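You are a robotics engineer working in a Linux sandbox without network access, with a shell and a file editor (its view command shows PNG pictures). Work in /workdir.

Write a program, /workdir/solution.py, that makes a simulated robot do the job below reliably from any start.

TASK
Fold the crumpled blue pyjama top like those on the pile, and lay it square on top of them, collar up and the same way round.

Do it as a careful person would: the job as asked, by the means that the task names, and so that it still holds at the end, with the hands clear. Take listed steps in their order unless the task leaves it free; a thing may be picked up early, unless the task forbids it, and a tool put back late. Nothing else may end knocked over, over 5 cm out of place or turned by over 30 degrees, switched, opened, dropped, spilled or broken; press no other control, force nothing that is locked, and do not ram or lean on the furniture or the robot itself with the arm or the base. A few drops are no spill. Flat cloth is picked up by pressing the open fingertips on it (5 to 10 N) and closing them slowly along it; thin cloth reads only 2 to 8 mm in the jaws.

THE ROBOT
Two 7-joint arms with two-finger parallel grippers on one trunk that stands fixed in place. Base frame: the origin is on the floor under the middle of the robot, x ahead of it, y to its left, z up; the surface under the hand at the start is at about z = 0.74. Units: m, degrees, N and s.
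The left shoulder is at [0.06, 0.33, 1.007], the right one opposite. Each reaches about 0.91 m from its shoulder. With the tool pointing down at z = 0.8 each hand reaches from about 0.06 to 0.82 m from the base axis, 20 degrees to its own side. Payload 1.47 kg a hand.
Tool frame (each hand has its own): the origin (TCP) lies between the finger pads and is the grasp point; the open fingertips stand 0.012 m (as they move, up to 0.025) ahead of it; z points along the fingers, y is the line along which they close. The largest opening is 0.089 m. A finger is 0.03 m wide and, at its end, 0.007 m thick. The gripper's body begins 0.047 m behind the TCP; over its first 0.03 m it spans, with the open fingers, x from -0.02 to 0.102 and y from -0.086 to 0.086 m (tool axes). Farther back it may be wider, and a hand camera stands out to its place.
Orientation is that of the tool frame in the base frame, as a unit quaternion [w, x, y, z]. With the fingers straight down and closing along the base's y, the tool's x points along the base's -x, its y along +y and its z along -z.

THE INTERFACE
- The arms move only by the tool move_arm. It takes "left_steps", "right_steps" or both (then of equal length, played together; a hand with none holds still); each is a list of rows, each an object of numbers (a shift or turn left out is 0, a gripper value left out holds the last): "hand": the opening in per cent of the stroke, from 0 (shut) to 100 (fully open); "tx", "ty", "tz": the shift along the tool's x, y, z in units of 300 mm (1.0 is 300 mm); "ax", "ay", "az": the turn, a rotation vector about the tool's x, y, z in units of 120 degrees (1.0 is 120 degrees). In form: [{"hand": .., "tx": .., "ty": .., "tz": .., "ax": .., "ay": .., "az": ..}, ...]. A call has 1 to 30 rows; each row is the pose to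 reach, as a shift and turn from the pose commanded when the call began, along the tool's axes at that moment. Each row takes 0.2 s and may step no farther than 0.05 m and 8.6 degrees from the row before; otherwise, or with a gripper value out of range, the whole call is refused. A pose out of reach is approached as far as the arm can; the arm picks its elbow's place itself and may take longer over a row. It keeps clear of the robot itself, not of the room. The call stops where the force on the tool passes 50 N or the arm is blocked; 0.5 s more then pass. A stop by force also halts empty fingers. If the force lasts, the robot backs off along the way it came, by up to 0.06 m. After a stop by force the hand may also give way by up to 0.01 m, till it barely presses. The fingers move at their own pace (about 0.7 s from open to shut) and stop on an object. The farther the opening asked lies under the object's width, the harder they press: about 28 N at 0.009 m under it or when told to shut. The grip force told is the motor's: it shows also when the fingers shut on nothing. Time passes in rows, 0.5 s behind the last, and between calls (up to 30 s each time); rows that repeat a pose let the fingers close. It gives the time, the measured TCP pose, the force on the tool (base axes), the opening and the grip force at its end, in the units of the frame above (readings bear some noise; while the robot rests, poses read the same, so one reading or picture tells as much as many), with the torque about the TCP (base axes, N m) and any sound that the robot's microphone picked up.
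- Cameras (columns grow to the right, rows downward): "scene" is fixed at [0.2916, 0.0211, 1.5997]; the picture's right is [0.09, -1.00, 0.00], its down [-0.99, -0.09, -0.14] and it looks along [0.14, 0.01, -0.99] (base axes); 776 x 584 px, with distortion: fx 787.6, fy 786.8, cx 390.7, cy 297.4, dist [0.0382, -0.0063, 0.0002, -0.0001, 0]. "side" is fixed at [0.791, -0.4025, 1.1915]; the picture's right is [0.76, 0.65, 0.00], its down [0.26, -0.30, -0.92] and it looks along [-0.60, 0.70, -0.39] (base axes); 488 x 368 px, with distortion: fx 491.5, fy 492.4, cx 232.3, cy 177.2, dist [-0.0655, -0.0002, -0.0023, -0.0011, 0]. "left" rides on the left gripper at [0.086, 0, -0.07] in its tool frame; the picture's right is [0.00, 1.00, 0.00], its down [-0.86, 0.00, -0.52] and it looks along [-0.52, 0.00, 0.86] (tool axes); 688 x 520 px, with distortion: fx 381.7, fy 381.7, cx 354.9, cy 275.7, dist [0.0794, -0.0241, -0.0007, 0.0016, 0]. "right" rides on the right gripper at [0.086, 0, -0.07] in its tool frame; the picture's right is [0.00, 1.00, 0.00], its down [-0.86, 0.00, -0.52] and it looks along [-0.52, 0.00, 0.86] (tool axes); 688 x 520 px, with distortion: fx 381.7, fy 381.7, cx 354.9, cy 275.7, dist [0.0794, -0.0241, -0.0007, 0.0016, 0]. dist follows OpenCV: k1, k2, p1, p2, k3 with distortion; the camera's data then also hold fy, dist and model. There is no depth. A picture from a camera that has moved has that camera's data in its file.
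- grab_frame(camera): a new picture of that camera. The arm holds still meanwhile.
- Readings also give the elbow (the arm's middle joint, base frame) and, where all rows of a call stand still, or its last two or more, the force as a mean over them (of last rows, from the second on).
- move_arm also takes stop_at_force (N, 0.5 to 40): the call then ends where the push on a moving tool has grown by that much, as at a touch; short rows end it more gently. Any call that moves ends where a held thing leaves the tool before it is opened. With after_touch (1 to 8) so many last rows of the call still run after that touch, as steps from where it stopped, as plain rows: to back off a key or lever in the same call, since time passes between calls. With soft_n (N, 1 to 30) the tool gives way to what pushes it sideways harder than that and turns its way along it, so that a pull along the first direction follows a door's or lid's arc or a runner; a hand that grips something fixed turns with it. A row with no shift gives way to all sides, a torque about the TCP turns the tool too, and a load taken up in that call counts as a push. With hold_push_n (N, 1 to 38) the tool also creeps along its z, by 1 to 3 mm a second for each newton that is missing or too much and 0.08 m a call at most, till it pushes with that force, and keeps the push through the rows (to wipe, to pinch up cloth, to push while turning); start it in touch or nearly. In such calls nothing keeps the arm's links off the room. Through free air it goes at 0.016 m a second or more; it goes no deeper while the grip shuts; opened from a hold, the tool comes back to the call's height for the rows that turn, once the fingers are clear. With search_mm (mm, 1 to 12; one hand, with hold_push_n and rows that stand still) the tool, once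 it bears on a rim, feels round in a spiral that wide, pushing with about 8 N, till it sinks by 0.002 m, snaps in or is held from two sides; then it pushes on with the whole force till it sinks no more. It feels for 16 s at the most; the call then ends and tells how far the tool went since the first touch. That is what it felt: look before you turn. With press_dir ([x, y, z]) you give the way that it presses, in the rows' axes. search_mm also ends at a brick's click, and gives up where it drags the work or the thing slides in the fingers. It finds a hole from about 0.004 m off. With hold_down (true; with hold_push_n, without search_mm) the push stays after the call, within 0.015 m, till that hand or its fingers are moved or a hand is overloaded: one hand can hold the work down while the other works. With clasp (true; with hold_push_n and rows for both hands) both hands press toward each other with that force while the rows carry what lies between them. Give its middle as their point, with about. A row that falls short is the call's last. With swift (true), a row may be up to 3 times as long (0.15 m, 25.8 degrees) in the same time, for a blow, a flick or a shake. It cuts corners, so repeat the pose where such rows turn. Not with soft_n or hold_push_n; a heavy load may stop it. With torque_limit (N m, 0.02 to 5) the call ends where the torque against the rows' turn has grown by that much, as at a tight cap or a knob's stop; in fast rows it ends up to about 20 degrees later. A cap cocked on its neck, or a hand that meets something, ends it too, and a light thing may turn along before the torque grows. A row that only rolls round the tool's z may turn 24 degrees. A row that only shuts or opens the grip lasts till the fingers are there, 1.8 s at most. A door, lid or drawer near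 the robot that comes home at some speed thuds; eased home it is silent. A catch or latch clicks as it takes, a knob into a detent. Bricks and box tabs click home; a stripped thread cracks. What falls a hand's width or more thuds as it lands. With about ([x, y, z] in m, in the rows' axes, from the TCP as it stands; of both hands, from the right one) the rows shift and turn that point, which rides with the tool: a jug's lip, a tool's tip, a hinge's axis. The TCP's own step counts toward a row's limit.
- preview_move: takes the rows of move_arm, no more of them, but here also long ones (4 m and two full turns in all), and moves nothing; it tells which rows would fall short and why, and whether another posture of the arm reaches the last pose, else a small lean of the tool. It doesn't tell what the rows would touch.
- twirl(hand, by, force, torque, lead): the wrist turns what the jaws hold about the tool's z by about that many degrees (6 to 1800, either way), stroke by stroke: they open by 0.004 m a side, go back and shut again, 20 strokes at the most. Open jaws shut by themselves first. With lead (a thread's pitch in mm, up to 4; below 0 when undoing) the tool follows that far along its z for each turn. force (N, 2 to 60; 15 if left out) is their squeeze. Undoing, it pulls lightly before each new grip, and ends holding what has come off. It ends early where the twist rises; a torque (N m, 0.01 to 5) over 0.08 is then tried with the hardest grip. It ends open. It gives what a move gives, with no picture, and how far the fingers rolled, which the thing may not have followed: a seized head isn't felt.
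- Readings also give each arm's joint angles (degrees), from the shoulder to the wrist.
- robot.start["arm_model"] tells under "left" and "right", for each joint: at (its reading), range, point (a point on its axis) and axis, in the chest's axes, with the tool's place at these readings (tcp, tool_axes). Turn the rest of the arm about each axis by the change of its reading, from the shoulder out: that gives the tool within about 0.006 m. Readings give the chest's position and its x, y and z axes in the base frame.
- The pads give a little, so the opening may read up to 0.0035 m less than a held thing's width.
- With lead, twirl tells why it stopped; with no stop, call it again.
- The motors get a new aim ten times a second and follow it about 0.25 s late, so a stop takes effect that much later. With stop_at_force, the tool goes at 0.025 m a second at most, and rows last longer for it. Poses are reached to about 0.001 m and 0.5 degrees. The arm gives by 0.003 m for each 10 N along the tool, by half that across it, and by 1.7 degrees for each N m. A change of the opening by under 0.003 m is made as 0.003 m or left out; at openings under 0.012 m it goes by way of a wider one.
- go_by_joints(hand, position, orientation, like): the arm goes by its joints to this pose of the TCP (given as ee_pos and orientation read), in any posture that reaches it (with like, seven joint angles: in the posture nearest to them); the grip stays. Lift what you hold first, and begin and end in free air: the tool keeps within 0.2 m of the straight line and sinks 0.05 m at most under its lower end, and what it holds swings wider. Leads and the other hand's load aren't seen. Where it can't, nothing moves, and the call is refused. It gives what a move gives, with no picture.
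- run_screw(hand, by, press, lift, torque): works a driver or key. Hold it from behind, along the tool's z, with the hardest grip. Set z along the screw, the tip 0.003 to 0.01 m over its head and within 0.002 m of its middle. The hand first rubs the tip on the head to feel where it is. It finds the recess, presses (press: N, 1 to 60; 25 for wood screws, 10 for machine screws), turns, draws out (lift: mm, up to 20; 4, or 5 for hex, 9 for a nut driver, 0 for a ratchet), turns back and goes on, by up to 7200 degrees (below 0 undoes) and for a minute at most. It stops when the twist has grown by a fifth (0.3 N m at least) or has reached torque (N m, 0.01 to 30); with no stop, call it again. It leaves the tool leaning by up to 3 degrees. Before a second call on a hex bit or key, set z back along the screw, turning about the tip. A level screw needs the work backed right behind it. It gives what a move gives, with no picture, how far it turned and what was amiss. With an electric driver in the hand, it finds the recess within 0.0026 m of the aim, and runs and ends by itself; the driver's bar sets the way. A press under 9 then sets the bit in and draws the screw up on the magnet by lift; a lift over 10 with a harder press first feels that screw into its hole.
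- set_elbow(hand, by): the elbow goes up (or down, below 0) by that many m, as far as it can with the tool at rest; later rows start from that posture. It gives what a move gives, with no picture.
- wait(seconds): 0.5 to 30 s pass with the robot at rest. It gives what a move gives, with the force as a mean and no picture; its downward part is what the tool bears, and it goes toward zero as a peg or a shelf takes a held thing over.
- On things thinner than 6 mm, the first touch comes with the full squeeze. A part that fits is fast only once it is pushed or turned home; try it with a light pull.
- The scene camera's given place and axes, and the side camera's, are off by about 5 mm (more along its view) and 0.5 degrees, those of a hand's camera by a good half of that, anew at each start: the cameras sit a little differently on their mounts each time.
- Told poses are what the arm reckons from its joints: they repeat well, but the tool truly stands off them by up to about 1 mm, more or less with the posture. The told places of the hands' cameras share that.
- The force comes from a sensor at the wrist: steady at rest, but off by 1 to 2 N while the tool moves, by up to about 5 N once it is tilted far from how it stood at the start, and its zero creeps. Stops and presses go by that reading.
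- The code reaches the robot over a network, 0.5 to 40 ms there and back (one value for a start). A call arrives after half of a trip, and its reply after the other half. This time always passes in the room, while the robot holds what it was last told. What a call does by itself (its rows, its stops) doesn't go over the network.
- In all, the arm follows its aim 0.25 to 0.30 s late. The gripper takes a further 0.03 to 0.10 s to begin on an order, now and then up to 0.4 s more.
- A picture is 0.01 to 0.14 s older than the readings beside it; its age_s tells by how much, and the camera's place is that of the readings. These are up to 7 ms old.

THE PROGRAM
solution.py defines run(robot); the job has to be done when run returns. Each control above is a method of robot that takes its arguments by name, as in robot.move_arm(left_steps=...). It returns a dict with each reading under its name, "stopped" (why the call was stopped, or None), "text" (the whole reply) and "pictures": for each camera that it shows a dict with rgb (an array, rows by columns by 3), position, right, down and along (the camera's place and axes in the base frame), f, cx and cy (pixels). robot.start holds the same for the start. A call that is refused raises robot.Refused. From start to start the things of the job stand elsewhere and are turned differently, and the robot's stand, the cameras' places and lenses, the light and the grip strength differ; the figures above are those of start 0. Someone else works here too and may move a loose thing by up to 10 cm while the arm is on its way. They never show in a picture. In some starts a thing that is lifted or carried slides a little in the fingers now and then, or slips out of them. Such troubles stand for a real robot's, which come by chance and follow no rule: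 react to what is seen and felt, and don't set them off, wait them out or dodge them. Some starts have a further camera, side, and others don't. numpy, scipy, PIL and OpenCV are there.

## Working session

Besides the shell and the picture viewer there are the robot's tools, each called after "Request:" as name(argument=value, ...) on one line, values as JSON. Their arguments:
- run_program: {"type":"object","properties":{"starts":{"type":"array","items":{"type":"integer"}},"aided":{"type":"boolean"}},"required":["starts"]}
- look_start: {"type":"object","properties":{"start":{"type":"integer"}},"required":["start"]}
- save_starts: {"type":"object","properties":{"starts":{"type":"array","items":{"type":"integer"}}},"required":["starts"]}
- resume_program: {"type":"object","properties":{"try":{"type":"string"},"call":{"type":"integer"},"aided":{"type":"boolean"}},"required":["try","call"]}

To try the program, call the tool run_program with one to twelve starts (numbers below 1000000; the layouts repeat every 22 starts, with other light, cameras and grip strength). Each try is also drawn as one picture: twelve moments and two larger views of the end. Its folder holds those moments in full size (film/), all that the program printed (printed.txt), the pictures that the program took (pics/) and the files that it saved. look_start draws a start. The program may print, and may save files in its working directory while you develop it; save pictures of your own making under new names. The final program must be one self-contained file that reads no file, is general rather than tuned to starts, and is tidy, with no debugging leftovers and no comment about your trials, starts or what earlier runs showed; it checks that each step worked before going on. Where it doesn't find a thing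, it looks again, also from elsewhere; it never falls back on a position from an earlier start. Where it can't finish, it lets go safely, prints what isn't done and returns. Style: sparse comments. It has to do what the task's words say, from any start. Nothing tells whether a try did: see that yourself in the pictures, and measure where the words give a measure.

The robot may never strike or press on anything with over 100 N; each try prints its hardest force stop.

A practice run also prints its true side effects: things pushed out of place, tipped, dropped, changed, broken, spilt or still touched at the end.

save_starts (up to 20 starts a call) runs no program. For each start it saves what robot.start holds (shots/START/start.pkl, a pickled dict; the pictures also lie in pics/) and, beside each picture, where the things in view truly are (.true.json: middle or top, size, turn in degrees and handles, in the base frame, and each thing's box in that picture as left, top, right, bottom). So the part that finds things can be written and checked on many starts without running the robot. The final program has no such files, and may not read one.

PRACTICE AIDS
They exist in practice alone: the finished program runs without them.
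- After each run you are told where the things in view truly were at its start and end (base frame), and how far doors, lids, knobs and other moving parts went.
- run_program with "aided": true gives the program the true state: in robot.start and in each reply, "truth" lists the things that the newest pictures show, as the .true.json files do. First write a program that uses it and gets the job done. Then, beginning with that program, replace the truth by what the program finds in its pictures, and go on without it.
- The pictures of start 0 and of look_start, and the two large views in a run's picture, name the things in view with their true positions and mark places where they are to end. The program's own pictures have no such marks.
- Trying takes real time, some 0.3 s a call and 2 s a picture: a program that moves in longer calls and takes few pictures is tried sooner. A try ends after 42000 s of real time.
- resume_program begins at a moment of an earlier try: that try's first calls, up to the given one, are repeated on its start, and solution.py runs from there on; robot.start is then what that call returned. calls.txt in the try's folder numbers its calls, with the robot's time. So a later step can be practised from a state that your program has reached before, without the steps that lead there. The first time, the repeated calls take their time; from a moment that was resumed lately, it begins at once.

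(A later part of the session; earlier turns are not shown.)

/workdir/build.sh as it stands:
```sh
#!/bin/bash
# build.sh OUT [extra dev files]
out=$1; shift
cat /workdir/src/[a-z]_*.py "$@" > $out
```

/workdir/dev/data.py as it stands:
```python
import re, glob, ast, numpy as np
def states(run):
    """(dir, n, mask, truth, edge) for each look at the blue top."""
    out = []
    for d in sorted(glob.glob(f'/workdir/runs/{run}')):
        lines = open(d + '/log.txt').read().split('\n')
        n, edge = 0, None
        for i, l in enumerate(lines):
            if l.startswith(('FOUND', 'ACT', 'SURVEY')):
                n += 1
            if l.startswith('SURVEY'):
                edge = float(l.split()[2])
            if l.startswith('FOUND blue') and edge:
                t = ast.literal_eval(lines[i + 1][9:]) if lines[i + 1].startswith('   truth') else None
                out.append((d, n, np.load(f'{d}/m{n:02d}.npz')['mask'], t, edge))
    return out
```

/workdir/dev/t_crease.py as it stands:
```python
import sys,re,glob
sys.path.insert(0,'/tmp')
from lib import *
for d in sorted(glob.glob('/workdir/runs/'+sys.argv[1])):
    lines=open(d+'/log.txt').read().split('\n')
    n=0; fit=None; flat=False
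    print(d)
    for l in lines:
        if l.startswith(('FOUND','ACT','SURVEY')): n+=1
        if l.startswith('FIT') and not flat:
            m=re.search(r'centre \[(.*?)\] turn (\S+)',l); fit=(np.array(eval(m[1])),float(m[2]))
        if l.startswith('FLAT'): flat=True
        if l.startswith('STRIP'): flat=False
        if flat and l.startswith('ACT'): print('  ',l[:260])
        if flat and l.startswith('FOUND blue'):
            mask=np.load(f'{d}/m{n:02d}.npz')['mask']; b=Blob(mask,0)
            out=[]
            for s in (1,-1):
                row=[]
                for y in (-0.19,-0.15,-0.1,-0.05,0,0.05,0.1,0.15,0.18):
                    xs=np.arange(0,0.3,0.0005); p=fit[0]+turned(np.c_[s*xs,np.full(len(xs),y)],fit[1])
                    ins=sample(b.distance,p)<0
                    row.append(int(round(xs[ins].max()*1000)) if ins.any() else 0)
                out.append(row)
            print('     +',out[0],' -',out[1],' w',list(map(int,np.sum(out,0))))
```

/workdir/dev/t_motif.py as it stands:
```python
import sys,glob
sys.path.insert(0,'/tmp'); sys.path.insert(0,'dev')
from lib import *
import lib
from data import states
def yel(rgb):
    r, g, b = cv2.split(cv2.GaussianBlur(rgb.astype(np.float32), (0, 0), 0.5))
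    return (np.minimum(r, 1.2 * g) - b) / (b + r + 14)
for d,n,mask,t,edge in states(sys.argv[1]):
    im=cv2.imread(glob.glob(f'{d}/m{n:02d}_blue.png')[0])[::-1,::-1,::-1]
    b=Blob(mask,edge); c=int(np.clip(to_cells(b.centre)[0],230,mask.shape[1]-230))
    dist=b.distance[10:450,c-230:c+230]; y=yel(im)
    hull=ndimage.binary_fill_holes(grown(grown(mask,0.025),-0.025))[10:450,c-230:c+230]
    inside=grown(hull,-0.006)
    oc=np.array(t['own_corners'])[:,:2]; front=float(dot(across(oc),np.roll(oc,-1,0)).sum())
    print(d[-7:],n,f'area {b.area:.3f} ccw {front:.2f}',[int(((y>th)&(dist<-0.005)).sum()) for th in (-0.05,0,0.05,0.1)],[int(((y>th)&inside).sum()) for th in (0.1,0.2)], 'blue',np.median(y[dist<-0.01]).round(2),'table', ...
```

View /workdir/view/a.png

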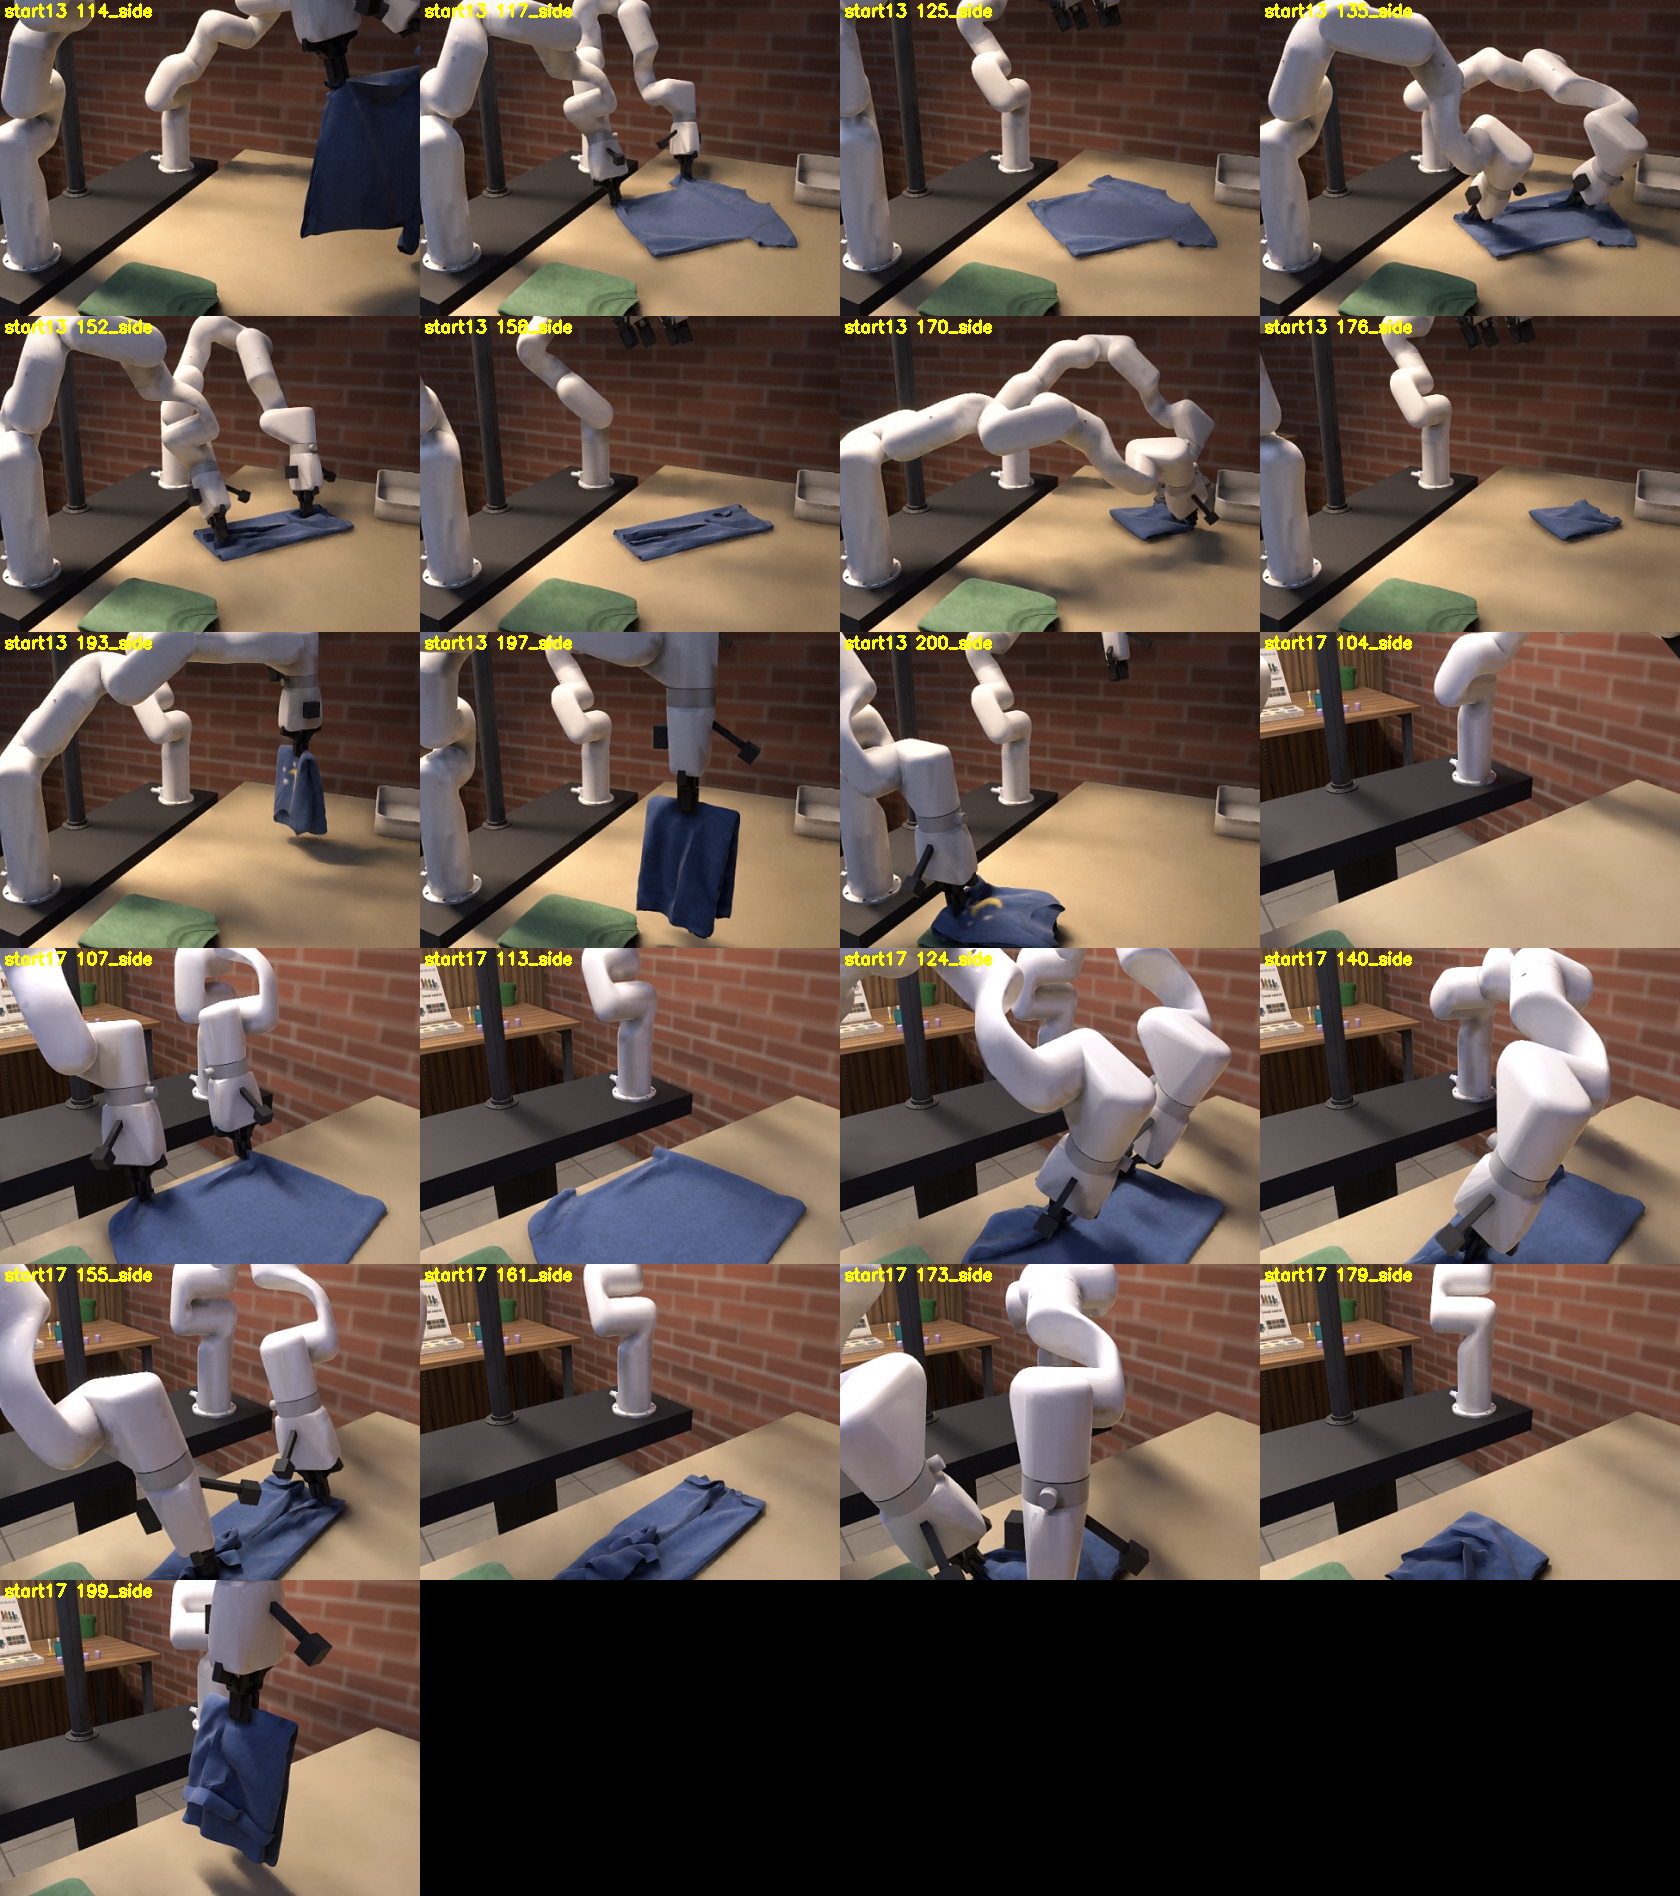

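View /workdir/runs/007_start17/film.png

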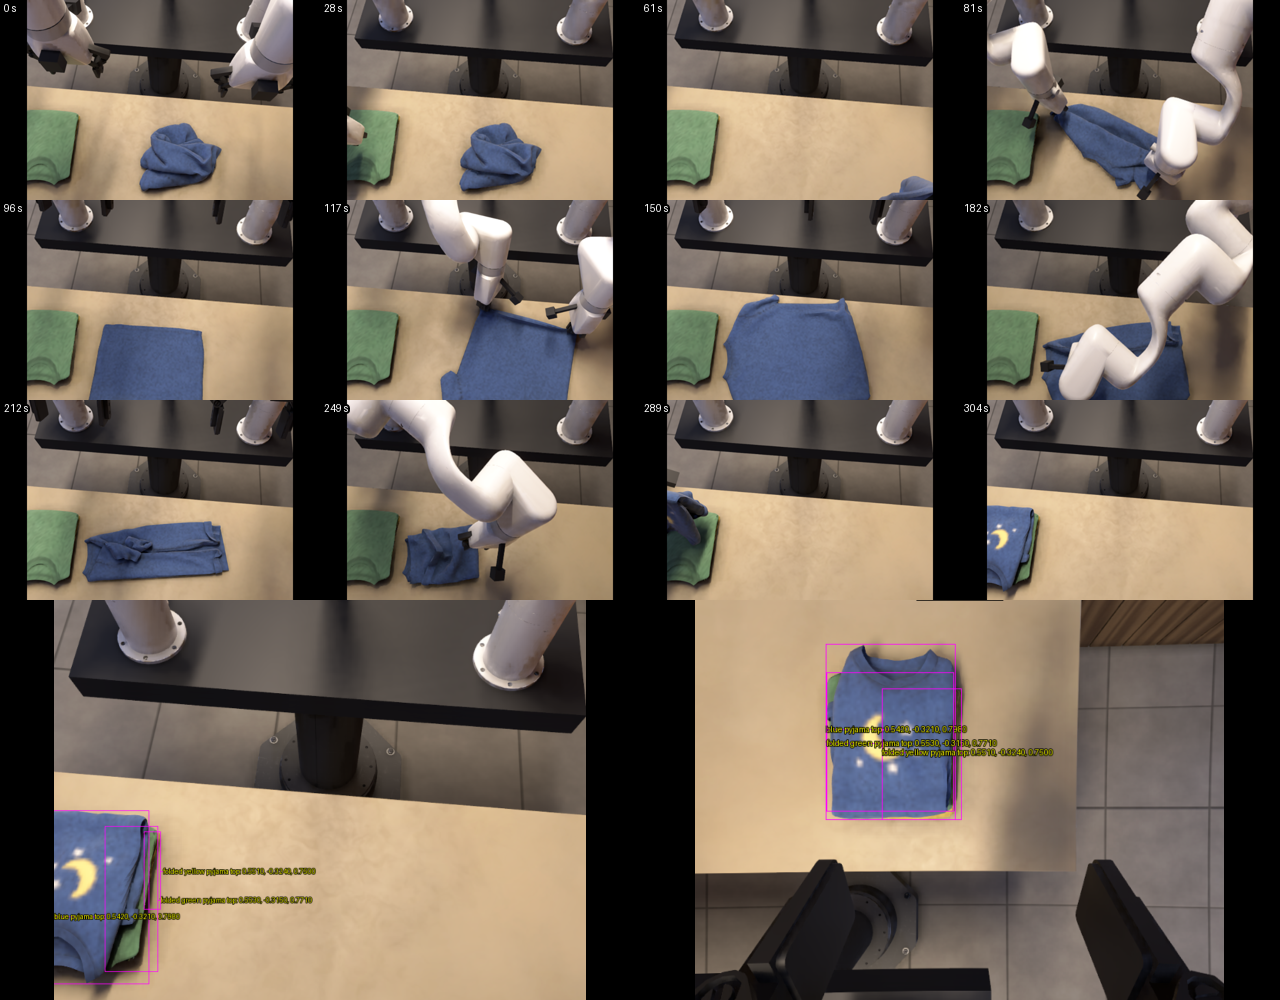

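```bash
cd /workdir; ./build.sh /tmp/lib.py; python dev/t_crease.py '007_*' | cut -c1-250; python dev/t_motif.py '007_*' | cut -c1-140
```

```text
/workdir/runs/007_start0
/workdir/runs/007_start11
   ACT cost 0.6  {'left': [0.63, 0.53, 0.75, 63.69, 0.0, 0.0], 'right': [0.44, 0.29, 0.75, 63.69, 2.22, 4.48]} -> {'left': [0.73, 0.48, 0.76, 63.69, -6.55, 24.16], 'right': [0.65, 0.18, 0.77, 63.69, -6.45, 45.81]} {}
     + [74, 74, 74, 74, 74, 74, 76, 72, 70]  - [114, 124, 132, 142, 150, 159, 181, 175, 138]  w [188, 198, 206, 216, 224, 233, 257, 247, 208]
     + [74, 74, 74, 74, 74, 74, 76, 74, 70]  - [114, 124, 132, 142, 150, 159, 181, 175, 135]  w [188, 198, 206, 216, 224, 233, 257, 249, 205]
/workdir/runs/007_start13
   ACT cost 0.3  {'left': [0.39, 0.34, 0.75, 51.75, 0.0, 0.0], 'right': [0.27, 0.08, 0.75, 51.75, 0.0, 0.0]} -> {'left': [0.56, 0.2, 0.76, 51.75, -31.41, 24.76], 'right': [0.35, 0.02, 0.76, 51.75, -31.41, 24.76]} {}
     + [153, 154, 155, 156, 158, 208, 237, 194, 120]  - [71, 76, 79, 82, 82, 82, 81, 80, 80]  w [224, 230, 234, 238, 240, 290, 318, 274, 200]
   ACT cost 0.4  {'left': [0.73, 0.07, 0.75, 49.77, 3.23, 3.82], 'right': [0.48, -0.1, 0.75, 49.77, 0.0, 0.0]} -> {'left': [0.55, 0.22, 0.76, 49.77, 11.82, -17.07], 'right': [0.4, -0.04, 0.77, 49.77, 30.54, -25.83]} {}
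     + [85, 84, 82, 83, 85, 86, 88, 90, 88]  - [70, 74, 76, 78, 80, 78, 76, 76, 76]  w [155, 158, 158, 161, 165, 164, 164, 166, 164]
/workdir/runs/007_start17
   ACT cost 1.2  {'left': [0.37, 0.14, 0.75, -79.14, 0.94, -4.91], 'right': [0.39, -0.05, 0.75, -64.14, -2.18, 4.5]} -> {'left': [0.47, 0.16, 0.76, -79.14, -23.61, -9.62], 'right': [0.5, -0.03, 0.76, -64.14, -25.46, 0.03]} {}
     + [70, 84, 89, 88, 84, 104, 130, 110, 94]  - [154, 152, 152, 152, 152, 204, 238, 190, 129]  w [224, 236, 241, 240, 236, 308, 368, 300, 223]
   ACT cost 0.1  {'left': [0.46, -0.1, 0.75, -79.17, 0.0, 0.0]} -> {'left': [0.55, -0.08, 0.76, -79.17, -21.09, -7.57]} {}
     + [70, 84, 89, 90, 84, 78, 74, 66, 60]  - [154, 152, 152, 152, 152, 205, 239, 190, 132]  w [224, 236, 241, 242, 236, 283, 313, 256, 192]
   ACT cost 2.2  {'left': [0.64, 0.21, 0.75, -76.32, 0.0, -0.0], 'right': [0.78, -0.04, 0.75, 58.68, 10.4, 17.09]} -> {'left': [0.55, 0.19, 0.76, -76.32, 18.52, 7.57], 'right': [0.56, -0.08, 0.76, 58.68, 11.51, 15.05]} {}
     + [78, 84, 89, 90, 88, 86, 82, 78, 73]  - [78, 78, 76, 72, 70, 67, 64, 61, 58]  w [156, 162, 165, 162, 158, 153, 146, 139, 131]
/workdir/runs/007_start21
   ACT cost 0.7  {'left': [0.37, 0.06, 0.75, -70.0, 0.0, 0.0], 'right': [0.52, -0.12, 0.75, -55.0, 0.0, 0.0]} -> {'left': [0.56, 0.13, 0.76, -70.0, -37.59, -13.68], 'right': [0.6, -0.09, 0.76, -55.0, -21.14, -6.37]} {}
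     + [147, 150, 152, 155, 158, 210, 235, 192, 129]  - [59, 66, 75, 84, 87, 86, 87, 85, 87]  w [206, 216, 227, 239, 245, 296, 322, 277, 216]
   ACT cost 1.6  {'left': [0.76, 0.24, 0.75, -73.28, 0.0, -0.0], 'right': [0.77, -0.07, 0.75, 76.72, 4.6, 19.46]} -> {'left': [0.54, 0.17, 0.77, -73.28, 22.65, 16.69], 'right': [0.67, -0.09, 0.76, 76.72, 16.61, 21.43]} {}
     + [67, 74, 81, 85, 86, 87, 90, 90, 91]  - [61, 66, 76, 86, 88, 86, 85, 85, 86]  w [128, 140, 157, 171, 174, 173, 175, 175, 177]
/workdir/runs/007_start8
_start0 5 area 0.032 ccw -0.00 [0, 0, 0, 0] [0, 0] blue -0.21 table 0.19
_start0 7 area 0.106 ccw -0.12 [0, 0, 0, 0] [18, 0] blue -0.22 table 0.19
_start0 9 area 0.091 ccw 0.07 [127, 92, 60, 45] [45, 22] blue -0.21 table 0.19
_start0 11 area 0.062 ccw -0.01 [201, 155, 105, 77] [91, 40] blue -0.22 table 0.19
_start0 13 area 0.047 ccw 0.03 [0, 0, 0, 0] [0, 0] blue -0.21 table 0.18
_start0 15 area 0.055 ccw -0.02 [62, 20, 4, 0] [0, 0] blue -0.21 table 0.19
_start0 17 area 0.056 ccw -0.03 [0, 0, 0, 0] [0, 0] blue -0.21 table 0.19
_start0 19 area 0.070 ccw -0.02 [0, 0, 0, 0] [0, 0] blue -0.21 table 0.19
_start0 21 area 0.072 ccw 0.07 [487, 385, 321, 284] [286, 193] blue -0.21 table 0.19
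_start0 23 area 0.052 ccw -0.00 [293, 242, 201, 162] [162, 90] blue -0.21 table 0.19
_start0 25 area 0.052 ccw 0.00 [62, 2, 0, 0] [0, 0] blue -0.21 table 0.19
_start0 27 area 0.082 ccw 0.06 [528, 452, 374, 321] [324, 213] blue -0.21 table 0.19
start11 5 area 0.033 ccw -0.00 [0, 0, 0, 0] [0, 0] blue -0.2 table 0.21
start11 7 area 0.053 ccw 0.01 [0, 0, 0, 0] [2, 0] blue -0.2 table 0.21
start11 9 area 0.115 ccw -0.23 [0, 0, 0, 0] [27, 9] blue -0.2 table 0.2
start11 11 area 0.128 ccw 0.21 [551, 449, 358, 310] [322, 231] blue -0.21 table 0.2
start11 13 area 0.134 ccw -0.20 [0, 0, 0, 0] [7, 2] blue -0.21 table 0.2
start11 15 area 0.049 ccw -0.01 [0, 0, 0, 0] [0, 0] blue -0.2 table 0.21
start11 17 area 0.089 ccw -0.03 [0, 0, 0, 0] [10, 4] blue -0.21 table 0.21
start11 19 area 0.110 ccw 0.19 [28, 14, 2, 0] [1, 0] blue -0.2 table 0.2
start11 21 area 0.131 ccw -0.19 [0, 0, 0, 0] [5, 0] blue -0.21 table 0.2
start11 23 area 0.092 ccw -0.06 [0, 0, 0, 0] [0, 0] blue -0.21 table 0.2
start11 24 area 0.092 ccw -0.06 [0, 0, 0, 0] [0, 0] blue -0.21 table 0.2
start11 26 area 0.047 ccw -0.00 [0, 0, 0, 0] [0, 0] blue -0.2 table 0.2
start11 29 area 0.038 ccw -0.00 [666, 516, 399, 321] [330, 142] blue -0.22 table 0.2
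start13 5 area 0.032 ccw -0.00 [0, 0, 0, 0] [0, 0] blue -0.2 table 0.21
start13 7 area 0.097 ccw -0.13 [0, 0, 0, 0] [10, 0] blue -0.21 table 0.21
start13 9 area 0.096 ccw -0.14 [0, 0, 0, 0] [12, 2] blue -0.21 table 0.21
start13 11 area 0.135 ccw -0.24 [0, 0, 0, 0] [75, 15] blue -0.22 table 0.2
start13 13 area 0.142 ccw -0.25 [0, 0, 0, 0] [17, 1] blue -0.22 table 0.2
start13 15 area 0.104 ccw -0.13 [0, 0, 0, 0] [0, 0] blue -0.22 table 0.2
start13 17 area 0.068 ccw -0.01 [0, 0, 0, 0] [0, 0] blue -0.21 table 0.21
start13 19 area 0.035 ccw 0.00 [0, 0, 0, 0] [0, 0] blue -0.2 table 0.21
start13 22 area 0.035 ccw -0.00 [651, 528, 416, 347] [347, 225] blue -0.22 table 0.2
start13 24 area 0.036 ccw -0.00 [612, 520, 417, 351] [351, 221] blue -0.23 table 0.2
start17 5 area 0.033 ccw -0.00 [0, 0, 0, 0] [0, 0] blue -0.24 table 0.18
start17 7 area 0.056 ccw 0.01 [0, 0, 0, 0] [2, 0] blue -0.24 table 0.18
start17 9 area 0.109 ccw -0.21 [0, 0, 0, 0] [0, 0] blue -0.25 table 0.18
start17 11 area 0.132 ccw -0.20 [0, 0, 0, 0] [4, 0] blue -0.25 table 0.18
start17 13 area 0.136 ccw -0.20 [0, 0, 0, 0] [8, 0] blue -0.25 table 0.17
start17 15 area 0.109 ccw -0.14 [0, 0, 0, 0] [6, 0] blue -0.24 table 0.18
start17 17 area 0.103 ccw -0.12 [0, 0, 0, 0] [5, 0] blue -0.25 table 0.18
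start17 19 area 0.064 ccw -0.03 [0, 0, 0, 0] [0, 0] blue -0.25 table 0.18
start17 21 area 0.034 ccw 0.01 [0, 0, 0, 0] [0, 0] blue -0.24 table 0.19
start17 24 area 0.035 ccw -0.00 [760, 604, 426, 309] [309, 138] blue -0.23 table 0.2
start17 26 area 0.036 ccw -0.00 [736, 594, 459, 339] [339, 163] blue -0.23 table 0.2
start21 5 area 0.034 ccw -0.00 [0, 0, 0, 0] [0, 0] blue -0.26 table 0.16
start21 7 area 0.055 ccw 0.04 [486, 413, 347, 291] [291, 187] blue -0.26 table 0.16
start21 9 area 0.100 ccw 0.18 [24, 0, 0, 0] [240, 157] blue -0.27 table 0.17
start21 11 area 0.129 ccw 0.21 [476, 393, 348, 314] [329, 242] blue -0.25 table 0.18
start21 13 area 0.122 ccw -0.18 [0, 0, 0, 0] [15, 0] blue -0.25 table 0.19
start21 15 area 0.125 ccw -0.19 [0, 0, 0, 0] [10, 0] blue -0.26 table 0.17
start21 17 area 0.126 ccw -0.18 [0, 0, 0, 0] [11, 0] blue -0.25 table 0.18
start21 19 area 0.123 ccw -0.18 [0, 0, 0, 0] [9, 0] blue -0.26 table 0.17
start21 21 area 0.129 ccw -0.21 [0, 0, 0, 0] [37, 4] blue -0.25 table 0.18
start21 23 area 0.138 ccw -0.23 [0, 0, 0, 0] [9, 0] blue -0.26 table 0.17
start21 25 area 0.104 ccw -0.13 [0, 0, 0, 0] [0, 0] blue -0.27 table 0.16
start21 27 area 0.069 ccw -0.03 [0, 0, 0, 0] [0, 0] blue -0.27 table 0.16
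_start8 5 area 0.033 ccw -0.00 [0, 0, 0, 0] [0, 0] blue -0.22 table 0.2
_start8 7 area 0.043 ccw 0.04 [572, 462, 394, 337] [337, 240] blue -0.22 table 0.21
_start8 9 area 0.095 ccw 0.17 [30, 4, 0, 0] [49, 28] blue -0.22 table 0.2
_start8 11 area 0.125 ccw -0.18 [0, 0, 0, 0] [15, 1] blue -0.24 table 0.19
_start8 13 area 0.126 ccw -0.17 [0, 0, 0, 0] [9, 0] blue -0.24 table 0.19
_start8 15 area 0.129 ccw -0.16 [0, 0, 0, 0] [16, 0] blue -0.24 table 0.19
_start8 17 area 0.129 ccw -0.16 [0, 0, 0, 0] [30, 0] blue -0.24 table 0.19
_start8 19 area 0.128 ccw -0.17 [0, 0, 0, 0] [2, 0] blue -0.25 table 0.19
_start8 21 area 0.125 ccw -0.14 [0, 0, 0, 0] [6, 0] blue -0.24 table 0.19
_start8 23 area 0.121 ccw -0.13 [0, 0, 0, 0] [9, 0] blue -0.24 table 0.19
_start8 25 area 0.128 ccw -0.16 [0, 0, 0, 0] [4, 0] blue -0.24 table 0.19
```

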